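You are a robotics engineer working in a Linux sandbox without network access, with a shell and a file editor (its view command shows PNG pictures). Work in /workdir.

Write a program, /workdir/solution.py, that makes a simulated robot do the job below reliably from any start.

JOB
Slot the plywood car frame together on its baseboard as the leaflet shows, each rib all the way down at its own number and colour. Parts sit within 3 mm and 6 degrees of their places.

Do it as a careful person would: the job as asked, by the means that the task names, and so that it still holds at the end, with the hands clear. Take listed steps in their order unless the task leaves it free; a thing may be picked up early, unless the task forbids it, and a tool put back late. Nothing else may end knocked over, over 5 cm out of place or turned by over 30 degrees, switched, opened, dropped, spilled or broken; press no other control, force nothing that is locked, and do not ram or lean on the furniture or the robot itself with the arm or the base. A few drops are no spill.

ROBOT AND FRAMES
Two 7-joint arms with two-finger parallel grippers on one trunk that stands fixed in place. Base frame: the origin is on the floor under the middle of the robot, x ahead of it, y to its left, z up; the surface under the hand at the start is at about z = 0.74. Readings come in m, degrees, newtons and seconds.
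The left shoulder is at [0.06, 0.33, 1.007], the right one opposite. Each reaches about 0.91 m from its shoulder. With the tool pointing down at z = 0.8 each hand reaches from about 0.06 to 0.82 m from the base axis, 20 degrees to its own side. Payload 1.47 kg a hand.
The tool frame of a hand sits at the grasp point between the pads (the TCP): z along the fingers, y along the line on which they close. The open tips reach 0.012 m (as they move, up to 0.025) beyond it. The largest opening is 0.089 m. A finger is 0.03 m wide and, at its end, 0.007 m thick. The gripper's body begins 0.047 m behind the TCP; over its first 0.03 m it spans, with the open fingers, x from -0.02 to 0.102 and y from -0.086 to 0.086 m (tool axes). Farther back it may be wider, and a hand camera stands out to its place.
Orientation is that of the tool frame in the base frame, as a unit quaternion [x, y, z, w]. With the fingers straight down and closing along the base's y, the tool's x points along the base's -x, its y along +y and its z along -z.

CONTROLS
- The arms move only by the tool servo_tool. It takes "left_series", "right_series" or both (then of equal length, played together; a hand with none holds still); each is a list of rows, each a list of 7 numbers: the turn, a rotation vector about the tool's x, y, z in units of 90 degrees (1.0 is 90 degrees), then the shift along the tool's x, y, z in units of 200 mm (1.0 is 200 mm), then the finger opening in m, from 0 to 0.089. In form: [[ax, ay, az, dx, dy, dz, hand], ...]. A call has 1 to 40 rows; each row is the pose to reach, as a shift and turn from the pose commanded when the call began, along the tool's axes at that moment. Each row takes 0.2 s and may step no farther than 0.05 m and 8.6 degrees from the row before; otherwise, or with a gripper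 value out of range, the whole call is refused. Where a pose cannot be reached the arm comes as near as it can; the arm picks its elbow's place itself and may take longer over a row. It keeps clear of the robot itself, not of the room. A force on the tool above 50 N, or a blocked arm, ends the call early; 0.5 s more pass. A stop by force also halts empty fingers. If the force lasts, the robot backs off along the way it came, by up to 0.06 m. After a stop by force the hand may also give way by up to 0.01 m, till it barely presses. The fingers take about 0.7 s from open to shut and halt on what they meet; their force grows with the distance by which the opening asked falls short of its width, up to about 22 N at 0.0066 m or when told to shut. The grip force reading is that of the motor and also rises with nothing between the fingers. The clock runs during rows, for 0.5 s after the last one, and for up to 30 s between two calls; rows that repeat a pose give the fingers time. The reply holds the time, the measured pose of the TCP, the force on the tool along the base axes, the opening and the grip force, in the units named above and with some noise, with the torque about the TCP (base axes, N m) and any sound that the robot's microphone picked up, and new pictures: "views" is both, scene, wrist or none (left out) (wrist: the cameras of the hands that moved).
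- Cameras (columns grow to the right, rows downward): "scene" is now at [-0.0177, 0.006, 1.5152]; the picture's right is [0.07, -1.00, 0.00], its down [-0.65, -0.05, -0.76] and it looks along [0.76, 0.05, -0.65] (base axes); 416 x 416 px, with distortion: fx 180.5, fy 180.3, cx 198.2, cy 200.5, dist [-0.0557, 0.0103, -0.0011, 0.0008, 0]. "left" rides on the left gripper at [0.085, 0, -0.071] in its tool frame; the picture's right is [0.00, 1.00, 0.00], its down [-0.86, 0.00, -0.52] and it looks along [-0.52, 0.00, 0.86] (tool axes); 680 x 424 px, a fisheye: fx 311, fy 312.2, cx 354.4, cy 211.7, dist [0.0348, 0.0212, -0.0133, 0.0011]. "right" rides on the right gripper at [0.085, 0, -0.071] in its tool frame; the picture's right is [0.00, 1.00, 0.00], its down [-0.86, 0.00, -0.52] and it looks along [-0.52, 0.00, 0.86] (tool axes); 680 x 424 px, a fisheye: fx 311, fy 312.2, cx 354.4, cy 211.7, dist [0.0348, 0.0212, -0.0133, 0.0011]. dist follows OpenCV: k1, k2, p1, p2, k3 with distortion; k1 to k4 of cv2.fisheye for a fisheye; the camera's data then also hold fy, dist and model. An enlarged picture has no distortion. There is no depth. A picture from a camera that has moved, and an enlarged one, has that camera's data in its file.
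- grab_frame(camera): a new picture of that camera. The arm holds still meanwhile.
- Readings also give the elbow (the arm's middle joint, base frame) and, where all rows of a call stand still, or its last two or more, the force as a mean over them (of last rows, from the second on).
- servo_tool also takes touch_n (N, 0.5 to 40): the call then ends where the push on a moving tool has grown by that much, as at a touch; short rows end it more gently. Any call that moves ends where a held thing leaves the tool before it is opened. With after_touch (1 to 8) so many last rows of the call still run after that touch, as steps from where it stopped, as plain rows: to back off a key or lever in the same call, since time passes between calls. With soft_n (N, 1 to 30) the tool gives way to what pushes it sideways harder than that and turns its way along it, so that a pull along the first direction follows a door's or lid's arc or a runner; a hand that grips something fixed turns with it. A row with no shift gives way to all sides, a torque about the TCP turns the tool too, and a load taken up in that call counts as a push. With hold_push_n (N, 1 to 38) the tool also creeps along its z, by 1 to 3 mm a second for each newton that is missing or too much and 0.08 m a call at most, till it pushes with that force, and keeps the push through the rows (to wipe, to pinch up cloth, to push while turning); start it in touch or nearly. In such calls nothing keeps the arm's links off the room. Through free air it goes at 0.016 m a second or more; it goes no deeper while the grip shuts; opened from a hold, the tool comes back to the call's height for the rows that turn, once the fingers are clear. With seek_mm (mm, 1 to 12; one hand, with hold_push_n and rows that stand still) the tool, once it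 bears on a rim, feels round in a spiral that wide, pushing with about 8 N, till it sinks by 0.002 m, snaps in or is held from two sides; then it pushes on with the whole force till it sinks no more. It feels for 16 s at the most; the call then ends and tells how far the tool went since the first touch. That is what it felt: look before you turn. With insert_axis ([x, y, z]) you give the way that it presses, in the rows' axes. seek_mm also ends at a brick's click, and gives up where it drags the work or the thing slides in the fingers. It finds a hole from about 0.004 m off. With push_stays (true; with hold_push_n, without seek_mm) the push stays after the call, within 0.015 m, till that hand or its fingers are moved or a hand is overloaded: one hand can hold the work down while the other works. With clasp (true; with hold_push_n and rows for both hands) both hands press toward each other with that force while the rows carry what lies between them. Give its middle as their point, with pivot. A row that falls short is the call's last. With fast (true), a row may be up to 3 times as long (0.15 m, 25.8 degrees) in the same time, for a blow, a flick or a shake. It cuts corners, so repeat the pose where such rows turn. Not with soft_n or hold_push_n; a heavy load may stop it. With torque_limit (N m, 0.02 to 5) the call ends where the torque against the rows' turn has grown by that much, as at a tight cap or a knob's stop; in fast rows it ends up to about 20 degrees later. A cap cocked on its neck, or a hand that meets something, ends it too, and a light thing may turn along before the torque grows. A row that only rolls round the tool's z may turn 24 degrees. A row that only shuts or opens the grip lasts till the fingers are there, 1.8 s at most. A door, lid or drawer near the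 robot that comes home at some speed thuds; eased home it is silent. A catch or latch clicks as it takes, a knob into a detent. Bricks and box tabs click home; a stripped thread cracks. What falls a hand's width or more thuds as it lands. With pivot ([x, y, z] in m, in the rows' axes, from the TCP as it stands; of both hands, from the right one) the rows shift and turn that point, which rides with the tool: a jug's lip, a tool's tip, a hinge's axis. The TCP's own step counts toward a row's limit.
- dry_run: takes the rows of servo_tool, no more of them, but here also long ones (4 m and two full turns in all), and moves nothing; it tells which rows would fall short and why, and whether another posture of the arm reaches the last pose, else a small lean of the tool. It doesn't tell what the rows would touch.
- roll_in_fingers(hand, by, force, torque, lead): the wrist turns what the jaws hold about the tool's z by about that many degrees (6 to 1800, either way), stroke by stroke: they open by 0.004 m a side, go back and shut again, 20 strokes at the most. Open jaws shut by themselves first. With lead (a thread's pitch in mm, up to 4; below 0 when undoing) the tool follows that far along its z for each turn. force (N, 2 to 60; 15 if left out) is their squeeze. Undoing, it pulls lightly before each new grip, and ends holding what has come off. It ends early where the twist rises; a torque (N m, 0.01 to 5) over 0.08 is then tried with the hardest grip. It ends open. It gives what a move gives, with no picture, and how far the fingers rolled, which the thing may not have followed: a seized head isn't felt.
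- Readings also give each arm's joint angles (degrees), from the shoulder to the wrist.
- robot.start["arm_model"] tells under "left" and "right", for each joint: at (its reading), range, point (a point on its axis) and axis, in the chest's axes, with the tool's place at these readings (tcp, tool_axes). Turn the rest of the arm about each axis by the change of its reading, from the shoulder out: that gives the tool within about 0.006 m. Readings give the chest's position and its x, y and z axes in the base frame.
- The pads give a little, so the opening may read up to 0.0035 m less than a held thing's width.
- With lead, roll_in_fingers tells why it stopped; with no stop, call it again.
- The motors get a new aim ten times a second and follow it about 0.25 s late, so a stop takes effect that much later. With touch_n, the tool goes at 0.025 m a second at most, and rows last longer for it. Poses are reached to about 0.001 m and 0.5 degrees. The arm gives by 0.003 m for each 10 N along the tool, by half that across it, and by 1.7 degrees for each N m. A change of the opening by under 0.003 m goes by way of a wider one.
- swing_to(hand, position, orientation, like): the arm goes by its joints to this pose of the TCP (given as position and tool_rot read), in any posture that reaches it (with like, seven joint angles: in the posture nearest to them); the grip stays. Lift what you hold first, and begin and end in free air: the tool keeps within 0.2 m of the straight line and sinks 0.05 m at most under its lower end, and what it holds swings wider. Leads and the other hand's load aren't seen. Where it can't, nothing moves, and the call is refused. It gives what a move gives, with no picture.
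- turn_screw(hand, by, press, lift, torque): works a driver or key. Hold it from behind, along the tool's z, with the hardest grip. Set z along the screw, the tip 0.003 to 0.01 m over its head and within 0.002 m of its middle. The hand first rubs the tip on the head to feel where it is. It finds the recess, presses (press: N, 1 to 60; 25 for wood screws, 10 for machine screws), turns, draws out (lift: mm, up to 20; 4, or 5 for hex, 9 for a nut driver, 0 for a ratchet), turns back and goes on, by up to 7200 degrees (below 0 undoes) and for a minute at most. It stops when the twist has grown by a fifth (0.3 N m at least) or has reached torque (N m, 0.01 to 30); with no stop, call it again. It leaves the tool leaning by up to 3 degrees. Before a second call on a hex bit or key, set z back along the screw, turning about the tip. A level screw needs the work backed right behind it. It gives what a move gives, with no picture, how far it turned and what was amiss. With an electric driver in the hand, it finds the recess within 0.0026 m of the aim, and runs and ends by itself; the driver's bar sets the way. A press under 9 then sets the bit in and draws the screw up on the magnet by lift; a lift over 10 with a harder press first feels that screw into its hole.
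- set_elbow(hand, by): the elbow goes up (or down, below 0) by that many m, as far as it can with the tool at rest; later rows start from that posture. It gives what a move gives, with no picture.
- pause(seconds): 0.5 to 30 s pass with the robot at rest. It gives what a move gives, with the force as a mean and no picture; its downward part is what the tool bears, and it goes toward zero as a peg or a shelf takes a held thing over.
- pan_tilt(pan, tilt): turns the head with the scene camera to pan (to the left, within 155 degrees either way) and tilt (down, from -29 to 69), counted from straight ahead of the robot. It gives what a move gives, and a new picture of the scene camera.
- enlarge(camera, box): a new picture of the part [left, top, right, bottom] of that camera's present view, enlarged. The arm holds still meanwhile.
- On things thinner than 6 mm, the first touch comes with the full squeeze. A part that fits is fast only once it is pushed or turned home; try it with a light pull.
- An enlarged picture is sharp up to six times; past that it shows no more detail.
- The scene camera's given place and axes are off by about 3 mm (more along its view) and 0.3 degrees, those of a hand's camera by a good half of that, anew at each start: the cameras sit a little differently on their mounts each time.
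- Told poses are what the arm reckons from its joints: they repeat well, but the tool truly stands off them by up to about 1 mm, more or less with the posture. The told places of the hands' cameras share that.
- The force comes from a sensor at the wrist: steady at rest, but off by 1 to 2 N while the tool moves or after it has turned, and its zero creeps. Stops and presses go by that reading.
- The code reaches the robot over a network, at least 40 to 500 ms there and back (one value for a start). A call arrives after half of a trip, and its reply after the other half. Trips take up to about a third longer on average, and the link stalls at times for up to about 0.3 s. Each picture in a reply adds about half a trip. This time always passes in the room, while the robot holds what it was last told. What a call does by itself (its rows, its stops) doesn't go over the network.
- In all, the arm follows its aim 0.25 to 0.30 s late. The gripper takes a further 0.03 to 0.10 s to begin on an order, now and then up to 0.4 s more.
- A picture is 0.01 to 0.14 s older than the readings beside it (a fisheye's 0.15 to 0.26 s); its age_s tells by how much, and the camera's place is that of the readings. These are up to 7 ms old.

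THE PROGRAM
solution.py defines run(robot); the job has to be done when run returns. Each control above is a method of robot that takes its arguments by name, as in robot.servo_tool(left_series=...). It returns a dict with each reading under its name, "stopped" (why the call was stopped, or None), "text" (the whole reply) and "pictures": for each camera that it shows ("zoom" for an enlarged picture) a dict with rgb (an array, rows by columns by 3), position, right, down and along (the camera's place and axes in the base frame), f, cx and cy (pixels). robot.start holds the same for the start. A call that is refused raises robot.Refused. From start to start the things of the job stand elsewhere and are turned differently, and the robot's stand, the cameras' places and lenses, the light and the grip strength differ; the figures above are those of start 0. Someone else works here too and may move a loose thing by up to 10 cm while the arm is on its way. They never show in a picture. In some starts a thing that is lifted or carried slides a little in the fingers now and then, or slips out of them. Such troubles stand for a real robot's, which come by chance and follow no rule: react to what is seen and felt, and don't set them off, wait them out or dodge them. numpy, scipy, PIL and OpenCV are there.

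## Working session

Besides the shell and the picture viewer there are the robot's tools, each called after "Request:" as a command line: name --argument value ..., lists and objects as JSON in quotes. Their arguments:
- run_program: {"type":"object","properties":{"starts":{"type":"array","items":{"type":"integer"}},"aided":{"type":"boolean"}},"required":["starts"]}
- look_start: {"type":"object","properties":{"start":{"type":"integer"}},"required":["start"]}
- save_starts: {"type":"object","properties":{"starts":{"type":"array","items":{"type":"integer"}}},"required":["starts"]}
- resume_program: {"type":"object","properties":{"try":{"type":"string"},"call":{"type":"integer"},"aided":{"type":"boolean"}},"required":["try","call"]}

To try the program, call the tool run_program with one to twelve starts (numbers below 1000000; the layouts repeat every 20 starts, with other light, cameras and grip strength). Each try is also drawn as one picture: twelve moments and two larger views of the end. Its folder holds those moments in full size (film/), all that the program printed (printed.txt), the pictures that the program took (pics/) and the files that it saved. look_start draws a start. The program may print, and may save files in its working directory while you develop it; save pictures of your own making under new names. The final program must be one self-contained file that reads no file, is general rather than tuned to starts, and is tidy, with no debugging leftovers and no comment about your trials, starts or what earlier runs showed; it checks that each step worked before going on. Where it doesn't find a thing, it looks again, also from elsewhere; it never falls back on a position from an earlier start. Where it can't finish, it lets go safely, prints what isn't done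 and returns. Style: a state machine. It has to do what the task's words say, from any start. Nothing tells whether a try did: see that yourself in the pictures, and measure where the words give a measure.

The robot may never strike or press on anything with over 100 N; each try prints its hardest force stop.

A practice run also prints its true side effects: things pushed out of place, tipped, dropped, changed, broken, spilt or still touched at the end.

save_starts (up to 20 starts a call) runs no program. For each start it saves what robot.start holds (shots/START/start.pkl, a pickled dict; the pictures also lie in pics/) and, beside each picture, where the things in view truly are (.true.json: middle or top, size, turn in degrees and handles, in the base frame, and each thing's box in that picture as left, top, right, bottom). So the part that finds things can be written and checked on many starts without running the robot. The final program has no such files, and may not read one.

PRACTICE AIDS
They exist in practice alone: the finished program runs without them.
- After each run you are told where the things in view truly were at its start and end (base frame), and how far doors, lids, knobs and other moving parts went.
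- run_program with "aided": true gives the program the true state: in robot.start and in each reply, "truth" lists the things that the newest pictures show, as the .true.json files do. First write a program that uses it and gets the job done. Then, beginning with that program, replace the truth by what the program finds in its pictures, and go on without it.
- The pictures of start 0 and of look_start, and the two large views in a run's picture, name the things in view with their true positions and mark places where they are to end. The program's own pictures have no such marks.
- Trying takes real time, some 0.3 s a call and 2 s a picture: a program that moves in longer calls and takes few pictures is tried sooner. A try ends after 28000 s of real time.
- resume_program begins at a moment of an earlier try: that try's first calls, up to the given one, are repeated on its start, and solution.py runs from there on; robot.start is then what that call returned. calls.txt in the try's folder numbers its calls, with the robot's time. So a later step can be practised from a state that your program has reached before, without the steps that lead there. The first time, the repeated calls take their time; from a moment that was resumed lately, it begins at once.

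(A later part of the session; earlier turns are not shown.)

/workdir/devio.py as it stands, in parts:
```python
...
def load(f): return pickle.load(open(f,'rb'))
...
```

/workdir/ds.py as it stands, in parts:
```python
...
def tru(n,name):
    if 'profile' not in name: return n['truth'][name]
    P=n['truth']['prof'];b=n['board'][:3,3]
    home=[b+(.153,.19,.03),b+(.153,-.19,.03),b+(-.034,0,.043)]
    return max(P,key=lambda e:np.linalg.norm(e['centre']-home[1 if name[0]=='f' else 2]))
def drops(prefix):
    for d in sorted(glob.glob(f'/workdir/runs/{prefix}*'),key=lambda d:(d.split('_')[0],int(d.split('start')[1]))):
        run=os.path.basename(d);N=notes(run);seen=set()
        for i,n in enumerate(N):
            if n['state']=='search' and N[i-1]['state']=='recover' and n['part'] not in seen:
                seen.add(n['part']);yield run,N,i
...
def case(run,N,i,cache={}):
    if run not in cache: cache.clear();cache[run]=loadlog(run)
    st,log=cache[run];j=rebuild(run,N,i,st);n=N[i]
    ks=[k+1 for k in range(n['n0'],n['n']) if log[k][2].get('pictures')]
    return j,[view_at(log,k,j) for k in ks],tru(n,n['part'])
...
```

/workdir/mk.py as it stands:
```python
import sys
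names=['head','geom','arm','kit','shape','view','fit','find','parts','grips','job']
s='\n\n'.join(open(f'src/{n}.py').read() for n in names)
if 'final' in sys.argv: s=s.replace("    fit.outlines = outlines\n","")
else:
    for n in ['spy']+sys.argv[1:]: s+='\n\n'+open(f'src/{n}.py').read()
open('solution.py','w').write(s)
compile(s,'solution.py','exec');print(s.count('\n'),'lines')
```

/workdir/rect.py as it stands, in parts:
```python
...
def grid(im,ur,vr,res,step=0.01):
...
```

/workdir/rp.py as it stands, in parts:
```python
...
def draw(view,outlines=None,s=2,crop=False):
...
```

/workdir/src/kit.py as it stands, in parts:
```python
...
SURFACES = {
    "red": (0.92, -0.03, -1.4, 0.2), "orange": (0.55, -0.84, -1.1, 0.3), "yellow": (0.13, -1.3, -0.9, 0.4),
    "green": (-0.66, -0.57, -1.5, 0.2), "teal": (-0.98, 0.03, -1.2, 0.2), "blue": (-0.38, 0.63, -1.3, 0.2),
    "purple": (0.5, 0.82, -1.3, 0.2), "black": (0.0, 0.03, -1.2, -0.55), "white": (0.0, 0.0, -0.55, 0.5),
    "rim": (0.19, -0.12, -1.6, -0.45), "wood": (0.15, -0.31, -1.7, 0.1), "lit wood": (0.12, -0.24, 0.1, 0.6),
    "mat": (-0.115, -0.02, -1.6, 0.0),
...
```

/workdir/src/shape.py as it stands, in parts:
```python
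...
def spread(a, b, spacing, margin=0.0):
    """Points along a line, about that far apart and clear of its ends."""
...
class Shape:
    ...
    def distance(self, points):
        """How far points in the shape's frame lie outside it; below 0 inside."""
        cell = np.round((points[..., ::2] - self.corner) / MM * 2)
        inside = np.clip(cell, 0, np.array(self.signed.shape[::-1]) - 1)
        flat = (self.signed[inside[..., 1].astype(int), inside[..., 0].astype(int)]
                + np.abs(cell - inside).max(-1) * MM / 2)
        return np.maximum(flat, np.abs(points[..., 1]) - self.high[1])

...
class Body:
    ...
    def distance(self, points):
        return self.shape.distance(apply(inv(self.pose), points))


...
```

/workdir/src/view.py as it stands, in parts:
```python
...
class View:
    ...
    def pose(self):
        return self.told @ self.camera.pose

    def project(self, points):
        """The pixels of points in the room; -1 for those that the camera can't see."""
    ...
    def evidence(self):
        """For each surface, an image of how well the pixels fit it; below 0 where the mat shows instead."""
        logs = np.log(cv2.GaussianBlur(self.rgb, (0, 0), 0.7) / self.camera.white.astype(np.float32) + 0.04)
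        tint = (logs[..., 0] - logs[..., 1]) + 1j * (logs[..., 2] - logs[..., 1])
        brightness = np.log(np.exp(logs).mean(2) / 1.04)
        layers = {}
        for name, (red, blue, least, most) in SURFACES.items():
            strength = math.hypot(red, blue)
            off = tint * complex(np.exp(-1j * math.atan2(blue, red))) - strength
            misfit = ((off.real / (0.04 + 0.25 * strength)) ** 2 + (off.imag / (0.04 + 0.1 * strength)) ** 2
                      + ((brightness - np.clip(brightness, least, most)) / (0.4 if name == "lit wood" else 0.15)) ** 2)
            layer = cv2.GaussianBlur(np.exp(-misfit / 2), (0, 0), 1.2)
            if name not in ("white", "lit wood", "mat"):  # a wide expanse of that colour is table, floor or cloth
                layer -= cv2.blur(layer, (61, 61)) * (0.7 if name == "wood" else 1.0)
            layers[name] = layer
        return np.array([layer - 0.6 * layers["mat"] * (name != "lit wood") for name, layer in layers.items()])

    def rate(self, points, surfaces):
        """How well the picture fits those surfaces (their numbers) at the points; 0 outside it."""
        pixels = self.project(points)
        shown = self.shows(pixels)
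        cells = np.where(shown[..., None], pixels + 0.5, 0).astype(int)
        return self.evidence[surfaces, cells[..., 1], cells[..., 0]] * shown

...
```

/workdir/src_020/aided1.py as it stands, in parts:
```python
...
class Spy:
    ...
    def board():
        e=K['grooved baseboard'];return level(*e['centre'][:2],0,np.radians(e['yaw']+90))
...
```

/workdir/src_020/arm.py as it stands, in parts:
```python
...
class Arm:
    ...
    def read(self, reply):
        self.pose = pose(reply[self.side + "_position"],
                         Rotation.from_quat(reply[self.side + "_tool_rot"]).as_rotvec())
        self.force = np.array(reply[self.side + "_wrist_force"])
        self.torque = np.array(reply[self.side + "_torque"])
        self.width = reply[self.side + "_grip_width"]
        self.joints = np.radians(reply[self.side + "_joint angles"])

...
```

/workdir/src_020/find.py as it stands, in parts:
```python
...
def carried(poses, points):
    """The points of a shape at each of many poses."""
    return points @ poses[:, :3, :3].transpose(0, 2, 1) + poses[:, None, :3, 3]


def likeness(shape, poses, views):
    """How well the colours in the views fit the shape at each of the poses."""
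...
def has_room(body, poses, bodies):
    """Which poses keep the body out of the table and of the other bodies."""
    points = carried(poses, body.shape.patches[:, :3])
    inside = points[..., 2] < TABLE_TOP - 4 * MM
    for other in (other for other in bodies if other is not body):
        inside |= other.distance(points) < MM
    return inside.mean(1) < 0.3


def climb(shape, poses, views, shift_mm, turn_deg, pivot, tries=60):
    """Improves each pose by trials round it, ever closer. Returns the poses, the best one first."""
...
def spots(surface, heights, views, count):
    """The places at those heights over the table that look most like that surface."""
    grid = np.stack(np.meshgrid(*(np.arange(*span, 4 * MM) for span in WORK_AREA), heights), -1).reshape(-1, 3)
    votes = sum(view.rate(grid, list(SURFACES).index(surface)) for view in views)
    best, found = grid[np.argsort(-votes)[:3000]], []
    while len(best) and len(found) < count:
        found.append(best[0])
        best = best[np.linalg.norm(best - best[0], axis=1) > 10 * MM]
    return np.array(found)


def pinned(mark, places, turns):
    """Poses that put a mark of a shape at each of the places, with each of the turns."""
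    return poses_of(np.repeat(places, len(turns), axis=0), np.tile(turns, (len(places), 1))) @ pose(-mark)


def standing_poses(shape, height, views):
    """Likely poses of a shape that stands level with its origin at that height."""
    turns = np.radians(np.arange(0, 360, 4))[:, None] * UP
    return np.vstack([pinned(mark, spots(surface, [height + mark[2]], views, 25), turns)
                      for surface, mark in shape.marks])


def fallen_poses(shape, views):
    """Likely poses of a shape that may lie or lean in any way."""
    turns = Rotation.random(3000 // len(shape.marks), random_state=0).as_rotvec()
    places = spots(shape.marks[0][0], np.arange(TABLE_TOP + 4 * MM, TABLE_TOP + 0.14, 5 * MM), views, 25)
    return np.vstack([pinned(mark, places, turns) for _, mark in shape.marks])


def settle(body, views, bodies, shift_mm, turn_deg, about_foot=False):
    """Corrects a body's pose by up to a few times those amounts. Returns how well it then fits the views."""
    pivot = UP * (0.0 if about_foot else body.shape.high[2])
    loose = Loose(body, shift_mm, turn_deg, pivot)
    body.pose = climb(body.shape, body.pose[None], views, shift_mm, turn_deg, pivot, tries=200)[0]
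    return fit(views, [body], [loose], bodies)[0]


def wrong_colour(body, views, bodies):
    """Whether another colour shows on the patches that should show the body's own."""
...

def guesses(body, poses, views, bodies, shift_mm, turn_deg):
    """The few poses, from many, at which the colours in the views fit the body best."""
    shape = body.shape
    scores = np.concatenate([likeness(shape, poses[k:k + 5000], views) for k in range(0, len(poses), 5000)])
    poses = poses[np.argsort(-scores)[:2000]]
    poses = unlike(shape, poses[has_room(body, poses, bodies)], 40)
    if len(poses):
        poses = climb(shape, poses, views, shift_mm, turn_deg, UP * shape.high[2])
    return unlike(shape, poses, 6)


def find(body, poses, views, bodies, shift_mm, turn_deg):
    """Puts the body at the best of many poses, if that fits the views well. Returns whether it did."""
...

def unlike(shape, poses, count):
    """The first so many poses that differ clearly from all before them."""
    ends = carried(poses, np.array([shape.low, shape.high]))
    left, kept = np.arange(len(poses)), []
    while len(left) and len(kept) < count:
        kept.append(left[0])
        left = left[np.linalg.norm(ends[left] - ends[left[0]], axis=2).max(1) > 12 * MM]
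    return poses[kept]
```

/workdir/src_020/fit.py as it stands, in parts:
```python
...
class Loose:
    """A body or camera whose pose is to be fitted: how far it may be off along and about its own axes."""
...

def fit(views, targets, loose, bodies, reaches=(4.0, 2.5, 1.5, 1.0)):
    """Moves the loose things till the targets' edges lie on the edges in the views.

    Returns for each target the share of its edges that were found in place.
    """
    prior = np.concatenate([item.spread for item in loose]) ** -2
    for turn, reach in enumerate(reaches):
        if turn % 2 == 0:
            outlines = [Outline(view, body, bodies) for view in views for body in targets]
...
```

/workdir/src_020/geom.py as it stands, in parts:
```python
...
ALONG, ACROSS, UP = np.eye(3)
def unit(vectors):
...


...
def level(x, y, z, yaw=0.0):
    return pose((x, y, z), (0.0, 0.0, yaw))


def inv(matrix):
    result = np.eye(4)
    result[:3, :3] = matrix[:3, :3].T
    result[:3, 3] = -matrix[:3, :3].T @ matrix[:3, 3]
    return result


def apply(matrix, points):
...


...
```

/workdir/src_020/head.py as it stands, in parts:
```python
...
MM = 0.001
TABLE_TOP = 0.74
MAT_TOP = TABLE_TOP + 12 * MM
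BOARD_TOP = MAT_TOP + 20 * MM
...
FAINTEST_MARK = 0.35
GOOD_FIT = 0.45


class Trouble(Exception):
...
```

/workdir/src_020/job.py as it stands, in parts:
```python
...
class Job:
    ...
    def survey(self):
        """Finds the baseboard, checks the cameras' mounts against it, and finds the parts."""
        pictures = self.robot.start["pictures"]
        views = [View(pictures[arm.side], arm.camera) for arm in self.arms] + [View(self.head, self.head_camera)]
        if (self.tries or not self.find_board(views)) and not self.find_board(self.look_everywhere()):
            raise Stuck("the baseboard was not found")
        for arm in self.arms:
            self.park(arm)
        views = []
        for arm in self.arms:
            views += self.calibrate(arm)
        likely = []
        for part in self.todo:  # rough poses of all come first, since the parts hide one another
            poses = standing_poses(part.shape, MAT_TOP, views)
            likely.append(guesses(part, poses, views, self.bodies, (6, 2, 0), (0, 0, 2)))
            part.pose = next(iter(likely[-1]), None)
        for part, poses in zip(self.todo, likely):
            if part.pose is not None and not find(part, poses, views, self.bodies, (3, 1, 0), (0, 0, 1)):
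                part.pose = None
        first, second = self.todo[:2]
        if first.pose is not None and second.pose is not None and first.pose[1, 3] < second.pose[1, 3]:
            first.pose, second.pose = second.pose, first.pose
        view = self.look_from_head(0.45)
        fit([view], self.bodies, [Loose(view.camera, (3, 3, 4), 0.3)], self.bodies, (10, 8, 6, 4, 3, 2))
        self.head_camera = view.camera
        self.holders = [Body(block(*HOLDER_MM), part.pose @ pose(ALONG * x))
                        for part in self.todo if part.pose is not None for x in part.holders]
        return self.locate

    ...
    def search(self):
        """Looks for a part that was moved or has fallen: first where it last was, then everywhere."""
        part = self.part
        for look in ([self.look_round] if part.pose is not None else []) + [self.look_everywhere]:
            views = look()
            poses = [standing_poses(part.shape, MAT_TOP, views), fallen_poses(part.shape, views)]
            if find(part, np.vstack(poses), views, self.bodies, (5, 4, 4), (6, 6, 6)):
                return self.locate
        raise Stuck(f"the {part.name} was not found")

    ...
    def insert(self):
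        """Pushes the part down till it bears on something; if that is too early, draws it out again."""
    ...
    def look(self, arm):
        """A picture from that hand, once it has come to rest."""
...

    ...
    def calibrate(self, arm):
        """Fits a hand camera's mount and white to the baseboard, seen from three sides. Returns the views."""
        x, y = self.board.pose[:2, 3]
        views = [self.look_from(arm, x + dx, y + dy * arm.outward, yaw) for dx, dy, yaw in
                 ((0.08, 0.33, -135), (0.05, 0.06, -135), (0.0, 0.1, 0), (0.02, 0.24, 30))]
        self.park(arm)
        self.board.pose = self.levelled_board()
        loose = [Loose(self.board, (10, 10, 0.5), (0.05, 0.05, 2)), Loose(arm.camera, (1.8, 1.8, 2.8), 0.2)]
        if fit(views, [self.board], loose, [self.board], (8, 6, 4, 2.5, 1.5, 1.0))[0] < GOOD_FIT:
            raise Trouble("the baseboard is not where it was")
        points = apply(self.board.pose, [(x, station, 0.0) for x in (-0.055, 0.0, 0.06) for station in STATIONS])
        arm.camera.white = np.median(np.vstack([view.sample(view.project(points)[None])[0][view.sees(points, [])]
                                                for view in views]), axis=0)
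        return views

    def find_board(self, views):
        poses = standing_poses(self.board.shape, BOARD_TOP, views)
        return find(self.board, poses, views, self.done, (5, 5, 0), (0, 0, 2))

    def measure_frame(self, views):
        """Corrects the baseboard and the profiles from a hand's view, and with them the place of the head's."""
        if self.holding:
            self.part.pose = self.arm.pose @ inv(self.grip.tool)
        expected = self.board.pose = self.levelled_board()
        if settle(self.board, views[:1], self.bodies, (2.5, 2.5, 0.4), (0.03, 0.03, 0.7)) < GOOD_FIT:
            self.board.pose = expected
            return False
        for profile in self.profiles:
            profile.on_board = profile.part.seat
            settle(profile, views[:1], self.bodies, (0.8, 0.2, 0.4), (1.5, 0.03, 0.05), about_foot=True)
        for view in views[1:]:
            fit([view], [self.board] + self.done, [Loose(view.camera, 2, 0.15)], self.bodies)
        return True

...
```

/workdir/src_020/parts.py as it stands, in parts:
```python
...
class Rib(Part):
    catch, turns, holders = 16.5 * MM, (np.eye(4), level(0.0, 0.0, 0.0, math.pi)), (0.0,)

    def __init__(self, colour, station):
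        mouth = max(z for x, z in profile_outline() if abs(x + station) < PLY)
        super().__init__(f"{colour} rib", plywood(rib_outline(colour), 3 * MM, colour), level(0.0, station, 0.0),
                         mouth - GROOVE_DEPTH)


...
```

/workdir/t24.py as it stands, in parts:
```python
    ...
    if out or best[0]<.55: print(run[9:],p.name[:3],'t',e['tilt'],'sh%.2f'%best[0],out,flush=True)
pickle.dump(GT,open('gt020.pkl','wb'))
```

```bash
cd /workdir && cat > ed.py <<'E'
def sub(f,a,b):
    s=open(f'/workdir/src/{f}.py').read();assert s.count(a)==1,(f,a,s.count(a));open(f'/workdir/src/{f}.py','w').write(s.replace(a,b))
E
python - <<'E'
from ed import sub
sub('shape','''    shape.marks.append(("lit wood", shape.middle))
''','''    ring = np.insert(cv2.convexHull(outline.astype(np.float32))[:, 0].astype(float), 1, 0.0, axis=1)
    ring = np.vstack([spread(a, b, MM) for a, b in zip(ring, np.roll(ring, -1, axis=0))])
    ring = ring[np.linspace(0, len(ring), 20, endpoint=False).astype(int)]
    outward = unit((ring - shape.middle) / (shape.high - shape.low) ** 2)
    inside = np.vstack([ring - outward * 7 * MM, (ring[::2] + shape.middle) / 2])
    shape.silhouette = inside[shape.distance(inside) < -2 * MM], ring + outward * 7 * MM
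''')
sub('shape','''        self.marks = []
''','''        self.marks = []
        self.silhouette = None  # points just inside and just outside the outline
''')
sub('find','''    return total / shape.patches[:, 7].sum()
''','''    total /= shape.patches[:, 7].sum()
    lying = np.abs(poses[:, 2, 1]) > 0.35
    if shape.silhouette and lying.any():  # a face that looks up is lit, and stands out from what is round it
        inside, outside = (carried(poses[lying], points) for points in shape.silhouette)
        for view in views:
            contrast = view.rate(inside, LIT_WOOD).mean(1) - 0.8 * view.rate(outside, LIT_WOOD).mean(1)
            total[lying] += 0.5 * contrast
    return total
''')
sub('find','''    turns = Rotation.random(3000 // len(shape.marks), random_state=0).as_rotvec()
    places = spots(shape.marks[0][0], np.arange(TABLE_TOP + 4 * MM, TABLE_TOP + 0.14, 5 * MM), views, 25)
    return np.vstack([pinned(mark, places, turns) for _, mark in shape.marks])
''','''    heights = np.arange(TABLE_TOP + 4 * MM, TABLE_TOP + 0.14, 5 * MM)
    anyhow = Rotation.random(4000 // len(shape.marks), random_state=0).as_rotvec()
    places = spots(shape.marks[0][0], heights, views, 20)
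    poses = [pinned(mark, places, anyhow) for _, mark in shape.marks]
    tipped = Rotation.from_euler("ZX", list(product(range(0, 360, 8), (-90, -70, -50, -30, 30, 50, 70, 90))), True)
    return np.vstack(poses + [pinned(shape.middle, spots("lit wood", heights[:12], views, 250), tipped.as_rotvec())])
''')
sub('kit','''

def rib_outline''','''LIT_WOOD = list(SURFACES).index("lit wood")


def rib_outline''')
E
python mk.py && cat > t25.py <<'E'
from ds import *
import time
GT=pickle.load(open('gt020.pkl','rb'))
def perr(p,P,G):
    c=np.array([p.shape.low,p.shape.high,p.shape.middle])
    return min(np.linalg.norm(m.apply(P@t,c)-m.apply(G,c),axis=1).max() for t in p.turns)*1e3
part=int(sys.argv[1])
for k,(run,N,i) in enumerate(drops('020')):
    if (int(run[9:])>=5)!=part: continue
    if tru(N[i],N[i]['part'])['tilt']<int(sys.argv[2]): continue
    j,views,e=case(run,N,i);p=j.part;G=GT[run,i][1];t=time.time()
    if G is None: continue
    poses=m.fallen_poses(p.shape,views)
    g=m.guesses(p,poses,views,j.bodies,(5,4,4),(6,6,6))
    L=m.likeness(p.shape,np.vstack([G[None],g]),views)
    ok=m.find(p,np.vstack([poses,m.standing_poses(p.shape,m.MAT_TOP,views)]),views,j.bodies,(5,4,4),(6,6,6))
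    print(run[9:],p.name[:3],'t',e['tilt'],'true%.2f'%L[0],[(round(perr(p,x,G)),round(float(l),2)) for x,l in zip(g,L[1:])][:3],ok,'%.1f'%perr(p,p.pose,G),'%.0fs'%(time.time()-t),flush=True)
E
(OMP_NUM_THREADS=1 python t25.py 0 15 > v/o0.txt & OMP_NUM_THREADS=1 python t25.py 1 15 > v/o1.txt; wait); cat v/o0.txt v/o1.txt
```

```text
1655 lines
0 fir t 34 true1.48 [(455, 0.87), (449, 0.85), (460, 0.83)] False 67.3 23s
0 red t 90 true1.83 [(12, 1.94), (5, 1.94), (6, 1.91)] True 0.9 18s
0 gre t 25 true1.13 [(76, 1.1), (77, 1.07), (92, 0.97)] False 85.4 20s
0 tea t 51 true1.63 [(4, 1.67), (4, 1.64), (11, 1.53)] True 0.1 19s
1 red t 59 true2.26 [(3, 2.29), (4, 2.27), (13, 2.16)] True 0.2 17s
1 ora t 21 true0.35 [(280, 1.16), (278, 1.16), (278, 1.14)] False 76.3 16s
1 tea t 51 true1.71 [(3, 1.78), (3, 1.75), (15, 1.57)] True 0.1 16s
2 yel t 74 true1.75 [(11, 1.88), (13, 1.87), (40, 1.84)] True 0.8 15s
2 tea t 75 true2.05 [(2, 2.05), (4, 2.05), (7, 2.02)] True 0.4 16s
3 red t 90 true1.79 [(14, 1.99), (15, 1.97), (32, 1.91)] True 2.6 19s
3 tea t 47 true1.38 [(6, 1.45), (7, 1.42), (15, 1.19)] True 0.0 18s
3 bla t 90 true2.08 [(4, 2.18), (5, 2.17), (10, 2.12)] True 1.6 19s
5 sec t 69 true1.56 [(369, 1.4), (377, 1.38), (369, 1.35)] True 370.0 24s
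5 red t 90 true1.66 [(4, 1.8), (4, 1.8), (16, 1.73)] True 1.8 17s
5 yel t 101 true1.74 [(5, 1.76), (3, 1.74), (12, 1.68)] True 0.7 18s
5 gre t 106 true1.39 [(3, 1.42), (7, 1.41), (21, 1.3)] True 0.1 18s
5 tea t 90 true2.05 [(3, 2.12), (2, 2.1), (9, 2.03)] True 0.0 18s
5 blu t 90 true2.30 [(3, 2.36), (6, 2.36), (8, 2.21)] True 0.3 17s
6 gre t 25 true1.12 [(303, 0.88), (310, 0.86), (312, 0.87)] False 117.1 16s
6 tea t 64 true2.14 [(3, 2.23), (3, 2.22), (14, 1.91)] True 0.0 17s
6 pur t 64 true1.59 [(5, 1.77), (3, 1.75), (13, 1.62)] True 0.2 16s
8 ora t 32 true1.20 [(4, 1.39), (5, 1.38), (26, 1.16)] True 0.5 19s
8 gre t 16 true0.67 [(255, 0.97), (288, 0.94), (256, 0.95)] False 86.7 18s
9 gre t 100 true0.96 [(16, 0.93), (22, 0.91), (139, 0.8)] True 0.7 19s
9 tea t 37 true1.85 [(4, 1.96), (3, 1.94)] True 0.0 15s
9 bla t 90 true1.41 [(2, 1.55), (4, 1.48), (8, 1.46)] True 0.1 16s
10 fir t 49 true1.91 [(3, 1.98), (13, 1.73), (16, 1.72)] True 0.1 20s
10 red t 90 true1.41 [(13, 1.74), (19, 1.74), (16, 1.65)] True 1.0 16s
10 gre t 17 true0.91 [(209, 1.07), (192, 0.97), (249, 0.92)] False 87.2 17s
10 blu t 101 true1.62 [(4, 1.71), (3, 1.71), (14, 1.57)] True 0.2 15s
10 bla t 99 true1.59 [(16, 1.87), (15, 1.8), (11, 1.78)] False 107.5 15s
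11 tea t 43 true1.65 [(3, 1.79), (3, 1.78), (11, 1.53)] True 0.0 16s
```

```bash
cd /workdir && python - <<'E'
from ed import sub
sub('view','''            if name not in ("white", "lit wood", "mat"):  # a wide expanse of that colour is table, floor or cloth
''','''            if name == "lit wood":  # a wide expanse of a colour is table, floor or cloth
                layer -= cv2.blur(layer, (161, 161)) * 0.7
            elif name not in ("white", "mat"):
''')
s=open('src/find.py').read()
a=s.index('def fallen_poses');b=s.index('def settle')
s=s[:a]+'''def fallen_poses(shape, views):
    """Sets of likely poses of a shape that stands askew, leans or lies."""
    chance = np.random.default_rng(0)
    heights = np.arange(TABLE_TOP + 4 * MM, TABLE_TOP + 0.14, 5 * MM)
    marked, lit = spots(shape.marks[0][0], heights, views, 20), spots("lit wood", heights[:14], views, 150)
    for least, most, roll in ((0, 20, 6), (20, 55, 10), (55, 90, 30)):
        angles = np.c_[chance.uniform(0, 360, 2000), chance.uniform(least, most, 2000) * chance.choice((-1, 1), 2000),
                       chance.standard_cauchy(2000) * roll]
        turns = Rotation.from_euler("ZXY", angles, degrees=True).as_rotvec()
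        yield np.vstack([pinned(mark, marked, turns[k::len(shape.marks)]) for k, (_, mark) in enumerate(shape.marks)])
        if least:
            yield pinned(shape.middle, lit, turns[:400])


'''+s[b:]
a=s.index('def guesses');b=s.index('def unlike')
s=s[:a]+'''def guesses(body, poses, views, bodies, shift_mm, turn_deg, count=6):
    """The few poses, from many, at which the colours in the views fit the body best."""
    shape = body.shape
    scores = np.concatenate([likeness(shape, poses[k:k + 5000], views) for k in range(0, len(poses), 5000)])
    poses = poses[np.argsort(-scores)[:2000]]
    poses = unlike(shape, poses[has_room(body, poses, bodies)], 40)
    if len(poses):
        poses = climb(shape, poses, views, shift_mm, turn_deg, UP * shape.high[2])
    return unlike(shape, poses, count)


def find(body, poses, views, bodies, shift_mm, turn_deg):
    """Puts the body at the best of the poses, if that fits the views well. Returns whether it did."""
    before, results = body.pose, []
    bodies = [other for other in bodies if other is not body] + [body]
    for place in poses:
        body.pose = place
        share = settle(body, views, bodies, shift_mm, turn_deg)
        if share > GOOD_FIT and has_room(body, body.pose[None], bodies)[0] and not wrong_colour(body, views, bodies):
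            results.append((share ** 2 * likeness(body.shape, body.pose[None], views)[0], body.pose))
    body.pose = max(results, key=lambda result: result[0])[1] if results else before
    find.results = results
    return bool(results)


'''+s[b:]
s=s.replace('total[lying] += 0.5 * contrast','total[lying] += 0.35 * contrast')
open('src/find.py','w').write(s)
sub('job','''            if part.pose is not None and not find(part, poses, views, self.bodies, (3, 1, 0), (0, 0, 1)):''','''            if not find(part, poses, views, self.bodies, (2, 1, 0.5), (0.1, 0.1, 0.6)):''')
sub('job','''        poses = standing_poses(self.board.shape, BOARD_TOP, views)
        return find(self.board, poses, views, self.done, (5, 5, 0), (0, 0, 2))''','''        poses = standing_poses(self.board.shape, BOARD_TOP, views)
        poses = guesses(self.board, poses, views, self.done, (5, 5, 0), (0, 0, 2))
        return find(self.board, poses, views, self.done, (3, 3, 0.5), (0.1, 0.1, 1.1))''')
sub('job','''            views = look()
            poses = [standing_poses(part.shape, MAT_TOP, views), fallen_poses(part.shape, views)]
            if find(part, np.vstack(poses), views, self.bodies, (5, 4, 4), (6, 6, 6)):
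                return self.locate
''','''            if self.find_part(part, look()):
                return self.locate
''')
sub('job','''    def measure_frame(self, views):''','''    def find_part(self, part, views):
        """Looks for the part in any pose."""
        poses = [guesses(part, poses, views, self.bodies, (5, 4, 4), (6, 6, 6), 3)
                 for poses in (standing_poses(part.shape, MAT_TOP, views), *fallen_poses(part.shape, views))]
        poses = np.vstack(poses)
        poses = unlike(part.shape, np.vstack([poses, poses @ HALF_TURN]) if isinstance(part, Profile) else poses, 40)
        return find(part, poses, views, self.bodies, (3, 2.5, 2.5), (3, 3, 3))

    def measure_frame(self, views):''')
sub('geom','''def inv(matrix):''','''HALF_TURN = level(0.0, 0.0, 0.0, math.pi)


def inv(matrix):''')
sub('parts','(np.eye(4), level(0.0, 0.0, 0.0, math.pi))','(np.eye(4), HALF_TURN)')
E
python mk.py && cat > t25.py <<'E'
from ds import *
import time
GT=pickle.load(open('gt020.pkl','rb'))
def perr(p,P,G):
    c=np.array([p.shape.low,p.shape.high,p.shape.middle])
    return min(np.linalg.norm(m.apply(P@t,c)-m.apply(G,c),axis=1).max() for t in p.turns)*1e3
part=int(sys.argv[1]);good=0
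for k,(run,N,i) in enumerate(drops('020')):
    if (int(run[9:])>=6)!=part: continue
    if tru(N[i],N[i]['part'])['tilt']<int(sys.argv[2]): continue
    j,views,e=case(run,N,i);p=j.part;G=GT[run,i][1];t=time.time()
    if G is None: print(run,p.name,'noGT',e);continue
    ok=j.find_part(p,views);R_=sorted(m.find.results,key=lambda r:-r[0]);d=perr(p,p.pose,G)
    wrong=[r[0] for r in R_ if perr(p,r[1],G)>8];right=[r[0] for r in R_ if perr(p,r[1],G)<=8]
    if not ok or d>3 or len(right)<2 or (wrong and wrong[0]>.7*right[0]): print(run[9:],p.name[:3],'t',e['tilt'],ok,'%.1f'%d,'right',np.round(right[:4],2),'wrong',np.round(wrong[:3],2),'%.0fs'%(time.time()-t),flush=True)
    else: good+=1
print('good',good)
E
(OMP_NUM_THREADS=1 python t25.py 0 0 > v/o0.txt 2>&1 & OMP_NUM_THREADS=1 python t25.py 1 0 > v/o1.txt 2>&1; wait); cat v/o0.txt v/o1.txt
```

```text
1672 lines
Still running in the background as job /tmp/bash_jobs.1000/b0c30cb8e27e (pid 6079).
```

```bash
cd /workdir; cat /tmp/bash_jobs.1000/b0c30cb8e27e/rc 2>/dev/null; cat v/o0.txt v/o1.txt; ps aux | grep t25 | head
```

```text
0
0 ora t 9 False 94.7 right [] wrong [] 16s
1 ora t 21 False 76.3 right [] wrong [] 19s
2 sec t 0 True 0.0 right [0.55] wrong [0.21] 26s
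2 pur t 8 False 86.1 right [] wrong [] 17s
5 sec t 69 False 109.8 right [] wrong [] 23s
good 35
8 gre t 16 True 0.6 right [0.29] wrong [] 18s
9 ora t 0 True 0.0 right [0.35] wrong [] 18s
9 bla t 90 True 1.8 right [0.54 0.54] wrong [0.4  0.33] 19s
10 red t 90 True 13.3 right [] wrong [0.34 0.26] 16s
10 bla t 99 False 107.5 right [] wrong [] 16s
good 36
agent     6305  0.0  0.0   4320  2684 ?        S    11:32   0:00 grep t25
```

```bash
cd /workdir && cat > t26.py <<'E'
from ds import *
GT=pickle.load(open('gt020.pkl','rb'))
def perr(p,P,G):
    c=np.array([p.shape.low,p.shape.high,p.shape.middle])
    return min(np.linalg.norm(m.apply(P@t,c)-m.apply(G,c),axis=1).max() for t in p.turns)*1e3
want=[tuple(a.split(':')) for a in sys.argv[1:]];ims=[]
for run,N,i in drops('020'):
    if (run[9:],N[i]['part'][:3]) not in want: continue
    j,views,e=case(run,N,i);p=j.part;G=GT[run,i][1];old=p.pose
    print(run,p.name,'t',e['tilt'],'like %.2f'%m.likeness(p.shape,G[None],views)[0],'room',m.has_room(p,G[None],j.bodies))
    for P in (m.standing_poses(p.shape,m.MAT_TOP,views),*m.fallen_poses(p.shape,views)):
        g=m.guesses(p,P,views,j.bodies,(5,4,4),(6,6,6),3)
        print('   ',[(round(perr(p,x,G)),round(float(l),2)) for x,l in zip(g,m.likeness(p.shape,g,views))])
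    p.pose=G;print('  wrong',m.wrong_colour(p,views,j.bodies),'settle',m.settle(p,views,j.bodies,(3,2.5,2.5),(3,3,3)),perr(p,p.pose,G))
    p.pose=G;m.fit(views,[p],[m.Loose(p,.1,.1)],j.bodies,(1,))
    ims+=[cv2.resize(draw(v,crop=True),(330,330)) for v in views]
cv2.imwrite('v/a.png',np.vstack([np.hstack(ims[k:k+4]) for k in range(0,len(ims),4)]))
E
python t26.py 0:ora 1:ora 2:pur 5:sec 10:bla 10:red
```

```text
020_start0 orange rib t 9 like 0.54 room [ True]
    [(18, 0.64), (19, 0.61), (12, 0.6)]
    [(26, 0.73), (27, 0.71), (29, 0.68)]
    [(27, 0.72), (27, 0.72), (29, 0.68)]
    [(259, 0.61), (269, 0.63), (261, 0.6)]
    [(58, 0.39), (54, 0.39), (51, 0.36)]
    [(276, 0.8), (270, 0.79), (269, 0.8)]
  wrong False settle 0.774869109947644 0.10172705632339699
020_start1 orange rib t 21 like 0.30 room [False]
    [(64, 0.61), (69, 0.61), (17, 0.37)]
    [(41, 0.5), (44, 0.44), (66, 0.43)]
    [(39, 0.49), (39, 0.47), (38, 0.47)]
    [(265, 0.74), (224, 0.73), (262, 0.7)]
    [(40, 0.31), (39, 0.3), (34, 0.31)]
    [(280, 0.84), (281, 0.81), (221, 0.8)]
  wrong False settle 0.8440366972477065 0.3561320298291867
020_start2 purple rib t 8 like 0.95 room [ True]
    [(29, 1.02), (43, 1.0), (42, 0.96)]
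    [(30, 1.12), (30, 1.08), (34, 1.07)]
    [(29, 1.12), (31, 1.12), (44, 1.04)]
    [(109, 1.06), (108, 1.07), (110, 1.07)]
    [(79, 0.77), (97, 0.76), (103, 0.76)]
    [(111, 1.06), (112, 1.06), (139, 1.01)]
  wrong False settle 0.9163987138263665 0.024978572345191276
020_start5 second side profile t 69 like 1.08 room [ True]
    [(276, 0.24), (462, 0.24), (284, 0.23)]
    [(197, 0.77), (188, 0.63), (199, 0.55)]
    [(236, 0.46), (160, 0.44), (166, 0.41)]
    [(407, 0.81), (407, 0.77), (405, 0.72)]
    [(247, 0.42), (389, 0.38), (381, 0.37)]
    [(402, 0.81), (408, 0.8), (406, 0.77)]
  wrong False settle 0.8446969696969697 0.022033453253078226
020_start10 red rib t 90 like 1.07 room [ True]
    [(35, 0.86), (36, 0.83), (40, 0.72)]
    [(19, 1.27), (13, 1.29), (4, 1.04)]
    [(19, 1.31), (18, 1.3), (12, 1.26)]
    [(15, 1.3), (17, 1.29), (22, 1.29)]
    [(19, 1.32), (16, 1.31), (12, 1.27)]
    [(15, 1.31), (14, 1.3), (33, 1.24)]
  wrong False settle 0.7738359201773836 0.04123575307088579
020_start10 black rib t 99 like 1.18 room [ True]
    [(310, 0.22), (320, 0.22), (317, 0.22)]
    [(20, 1.15), (51, 1.08), (46, 1.06)]
    [(16, 1.37), (15, 1.33), (10, 1.32)]
    [(61, 1.06), (35, 1.11), (67, 1.03)]
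    [(14, 1.37), (16, 1.31), (8, 1.31)]
    [(15, 1.36), (11, 1.34), (12, 1.29)]
  wrong False settle 0.6191335740072202 1.174156077044895
```

View /workdir/v/a.png

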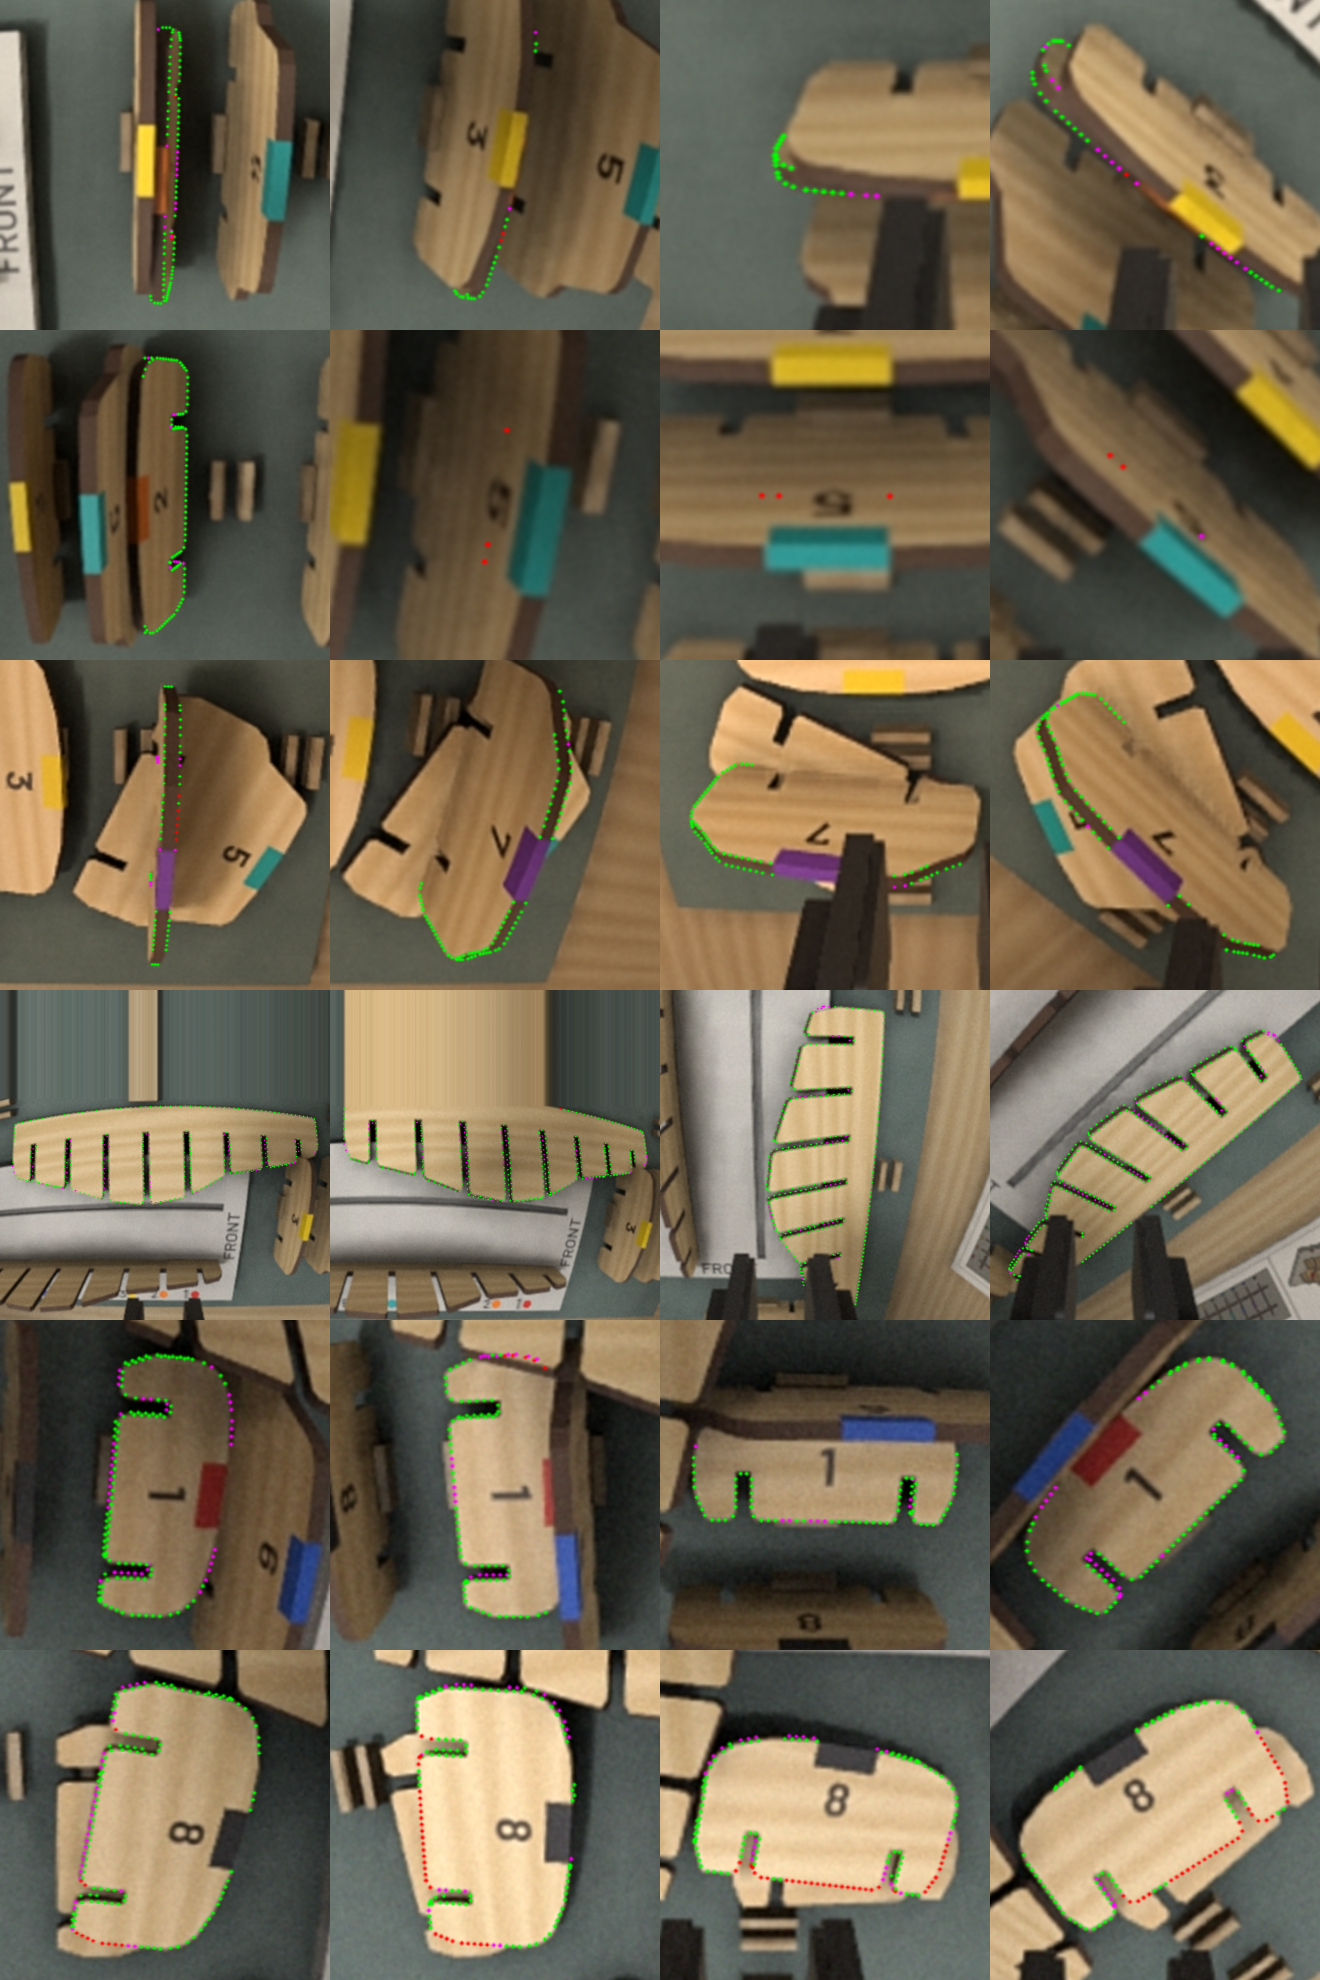

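```bash
cd /workdir && python - <<'E'
from ed import sub
sub('find','best, found = grid[np.argsort(-votes)[:3000]], []','best, found = grid[np.argsort(-votes)[:120 * count]], []')
sub('view','''    def rate(self, points, surfaces):''','''    def without(self, bodies):
        """This view, with the plain wood of those parts no longer counting as a sign of another."""
        covered = np.zeros(self.rgb.shape[:2], np.uint8)
        for face in (face for body in bodies for face in np.split(self.project(body.skin), 2)):
            cv2.fillPoly(covered, [np.round(face[face[:, 0] != -1.0]).astype(np.int32)] * bool((face != -1).any()), 1)
        view = copy.copy(self)
        view.evidence = self.evidence.copy()
        view.evidence[RIM:LIT_WOOD, cv2.dilate(covered, None) > 0] *= 0.2
        return view

    def rate(self, points, surfaces):''')
sub('kit','LIT_WOOD = list(SURFACES).index("lit wood")','RIM, LIT_WOOD = map(list(SURFACES).index, ("rim", "lit wood"))')
sub('job','''        poses = [guesses(part, poses, views, self.bodies, (5, 4, 4), (6, 6, 6), 3)
''','''        views = [view.without([body for body in self.bodies[1:] if body is not part]) for view in views]
        poses = [guesses(part, poses, views, self.bodies, (25 * part.shape.high[0] / 0.3, 4, 4), (6, 6, 6), 3)
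''')
sub('job','''        return find(part, poses, views, self.bodies, (3, 2.5, 2.5), (3, 3, 3))''','''        return find(part, poses, views, self.bodies, (3, 2.5, 2.5), (3, 3, 3), FAR)''')
sub('find','def find(body, poses, views, bodies, shift_mm, turn_deg):','def find(body, poses, views, bodies, shift_mm, turn_deg, reaches=NEAR):')
sub('find','share = settle(body, views, bodies, shift_mm, turn_deg)','share = settle(body, views, bodies, shift_mm, turn_deg, reaches)')
sub('find','def settle(body, views, bodies, shift_mm, turn_deg, about_foot=False):','def settle(body, views, bodies, shift_mm, turn_deg, reaches=NEAR, about_foot=False):')
sub('find','return fit(views, [body], [loose], bodies)[0]','return fit(views, [body], [loose], bodies, reaches)[0]')
sub('fit','reaches=(4.0, 2.5, 1.5, 1.0)','reaches=NEAR')
sub('head','GOOD_FIT = 0.45\n','GOOD_FIT = 0.45\nNEAR, FAR = (4.0, 2.5, 1.5, 1.0), (8.0, 6.0, 4.0, 2.5, 1.5, 1.0)  # mm within which an edge is sought, round after round\n')
sub('job','[self.board], (8, 6, 4, 2.5, 1.5, 1.0))','[self.board], FAR)')
sub('find','return inside.mean(1) < 0.3','return inside.mean(1) < 0.4')
E
python mk.py && sed -i 's/^    if tru(N\[i\],N\[i\]\[.part.\])\[.tilt.\]<int(sys.argv\[2\]): continue/    if not int(sys.argv[2])<=tru(N[i],N[i]["part"])["tilt"]<=int(sys.argv[3]): continue/' t25.py && (OMP_NUM_THREADS=1 timeout 560 python t25.py 0 7 200 > v/o0.txt 2>&1 & OMP_NUM_THREADS=1 timeout 560 python t25.py 1 7 200 > v/o1.txt 2>&1; wait); cat v/o0.txt v/o1.txt
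```

```text
1684 lines
0 fir t 34 True 0.0 right [0.77] wrong [0.25 0.25] 24s
0 ora t 9 True 3.6 right [0.15 0.14 0.08] wrong [] 16s
2 pur t 8 True 0.1 right [0.72] wrong [] 15s
5 red t 90 True 1.2 right [0.83 0.73 0.66] wrong [0.65 0.48 0.3 ] 12s
good 19
9 bla t 90 True 1.0 right [0.56] wrong [0.42 0.41 0.39] 14s
10 red t 90 True 8.1 right [] wrong [0.55 0.46 0.46] 14s
good 14
```

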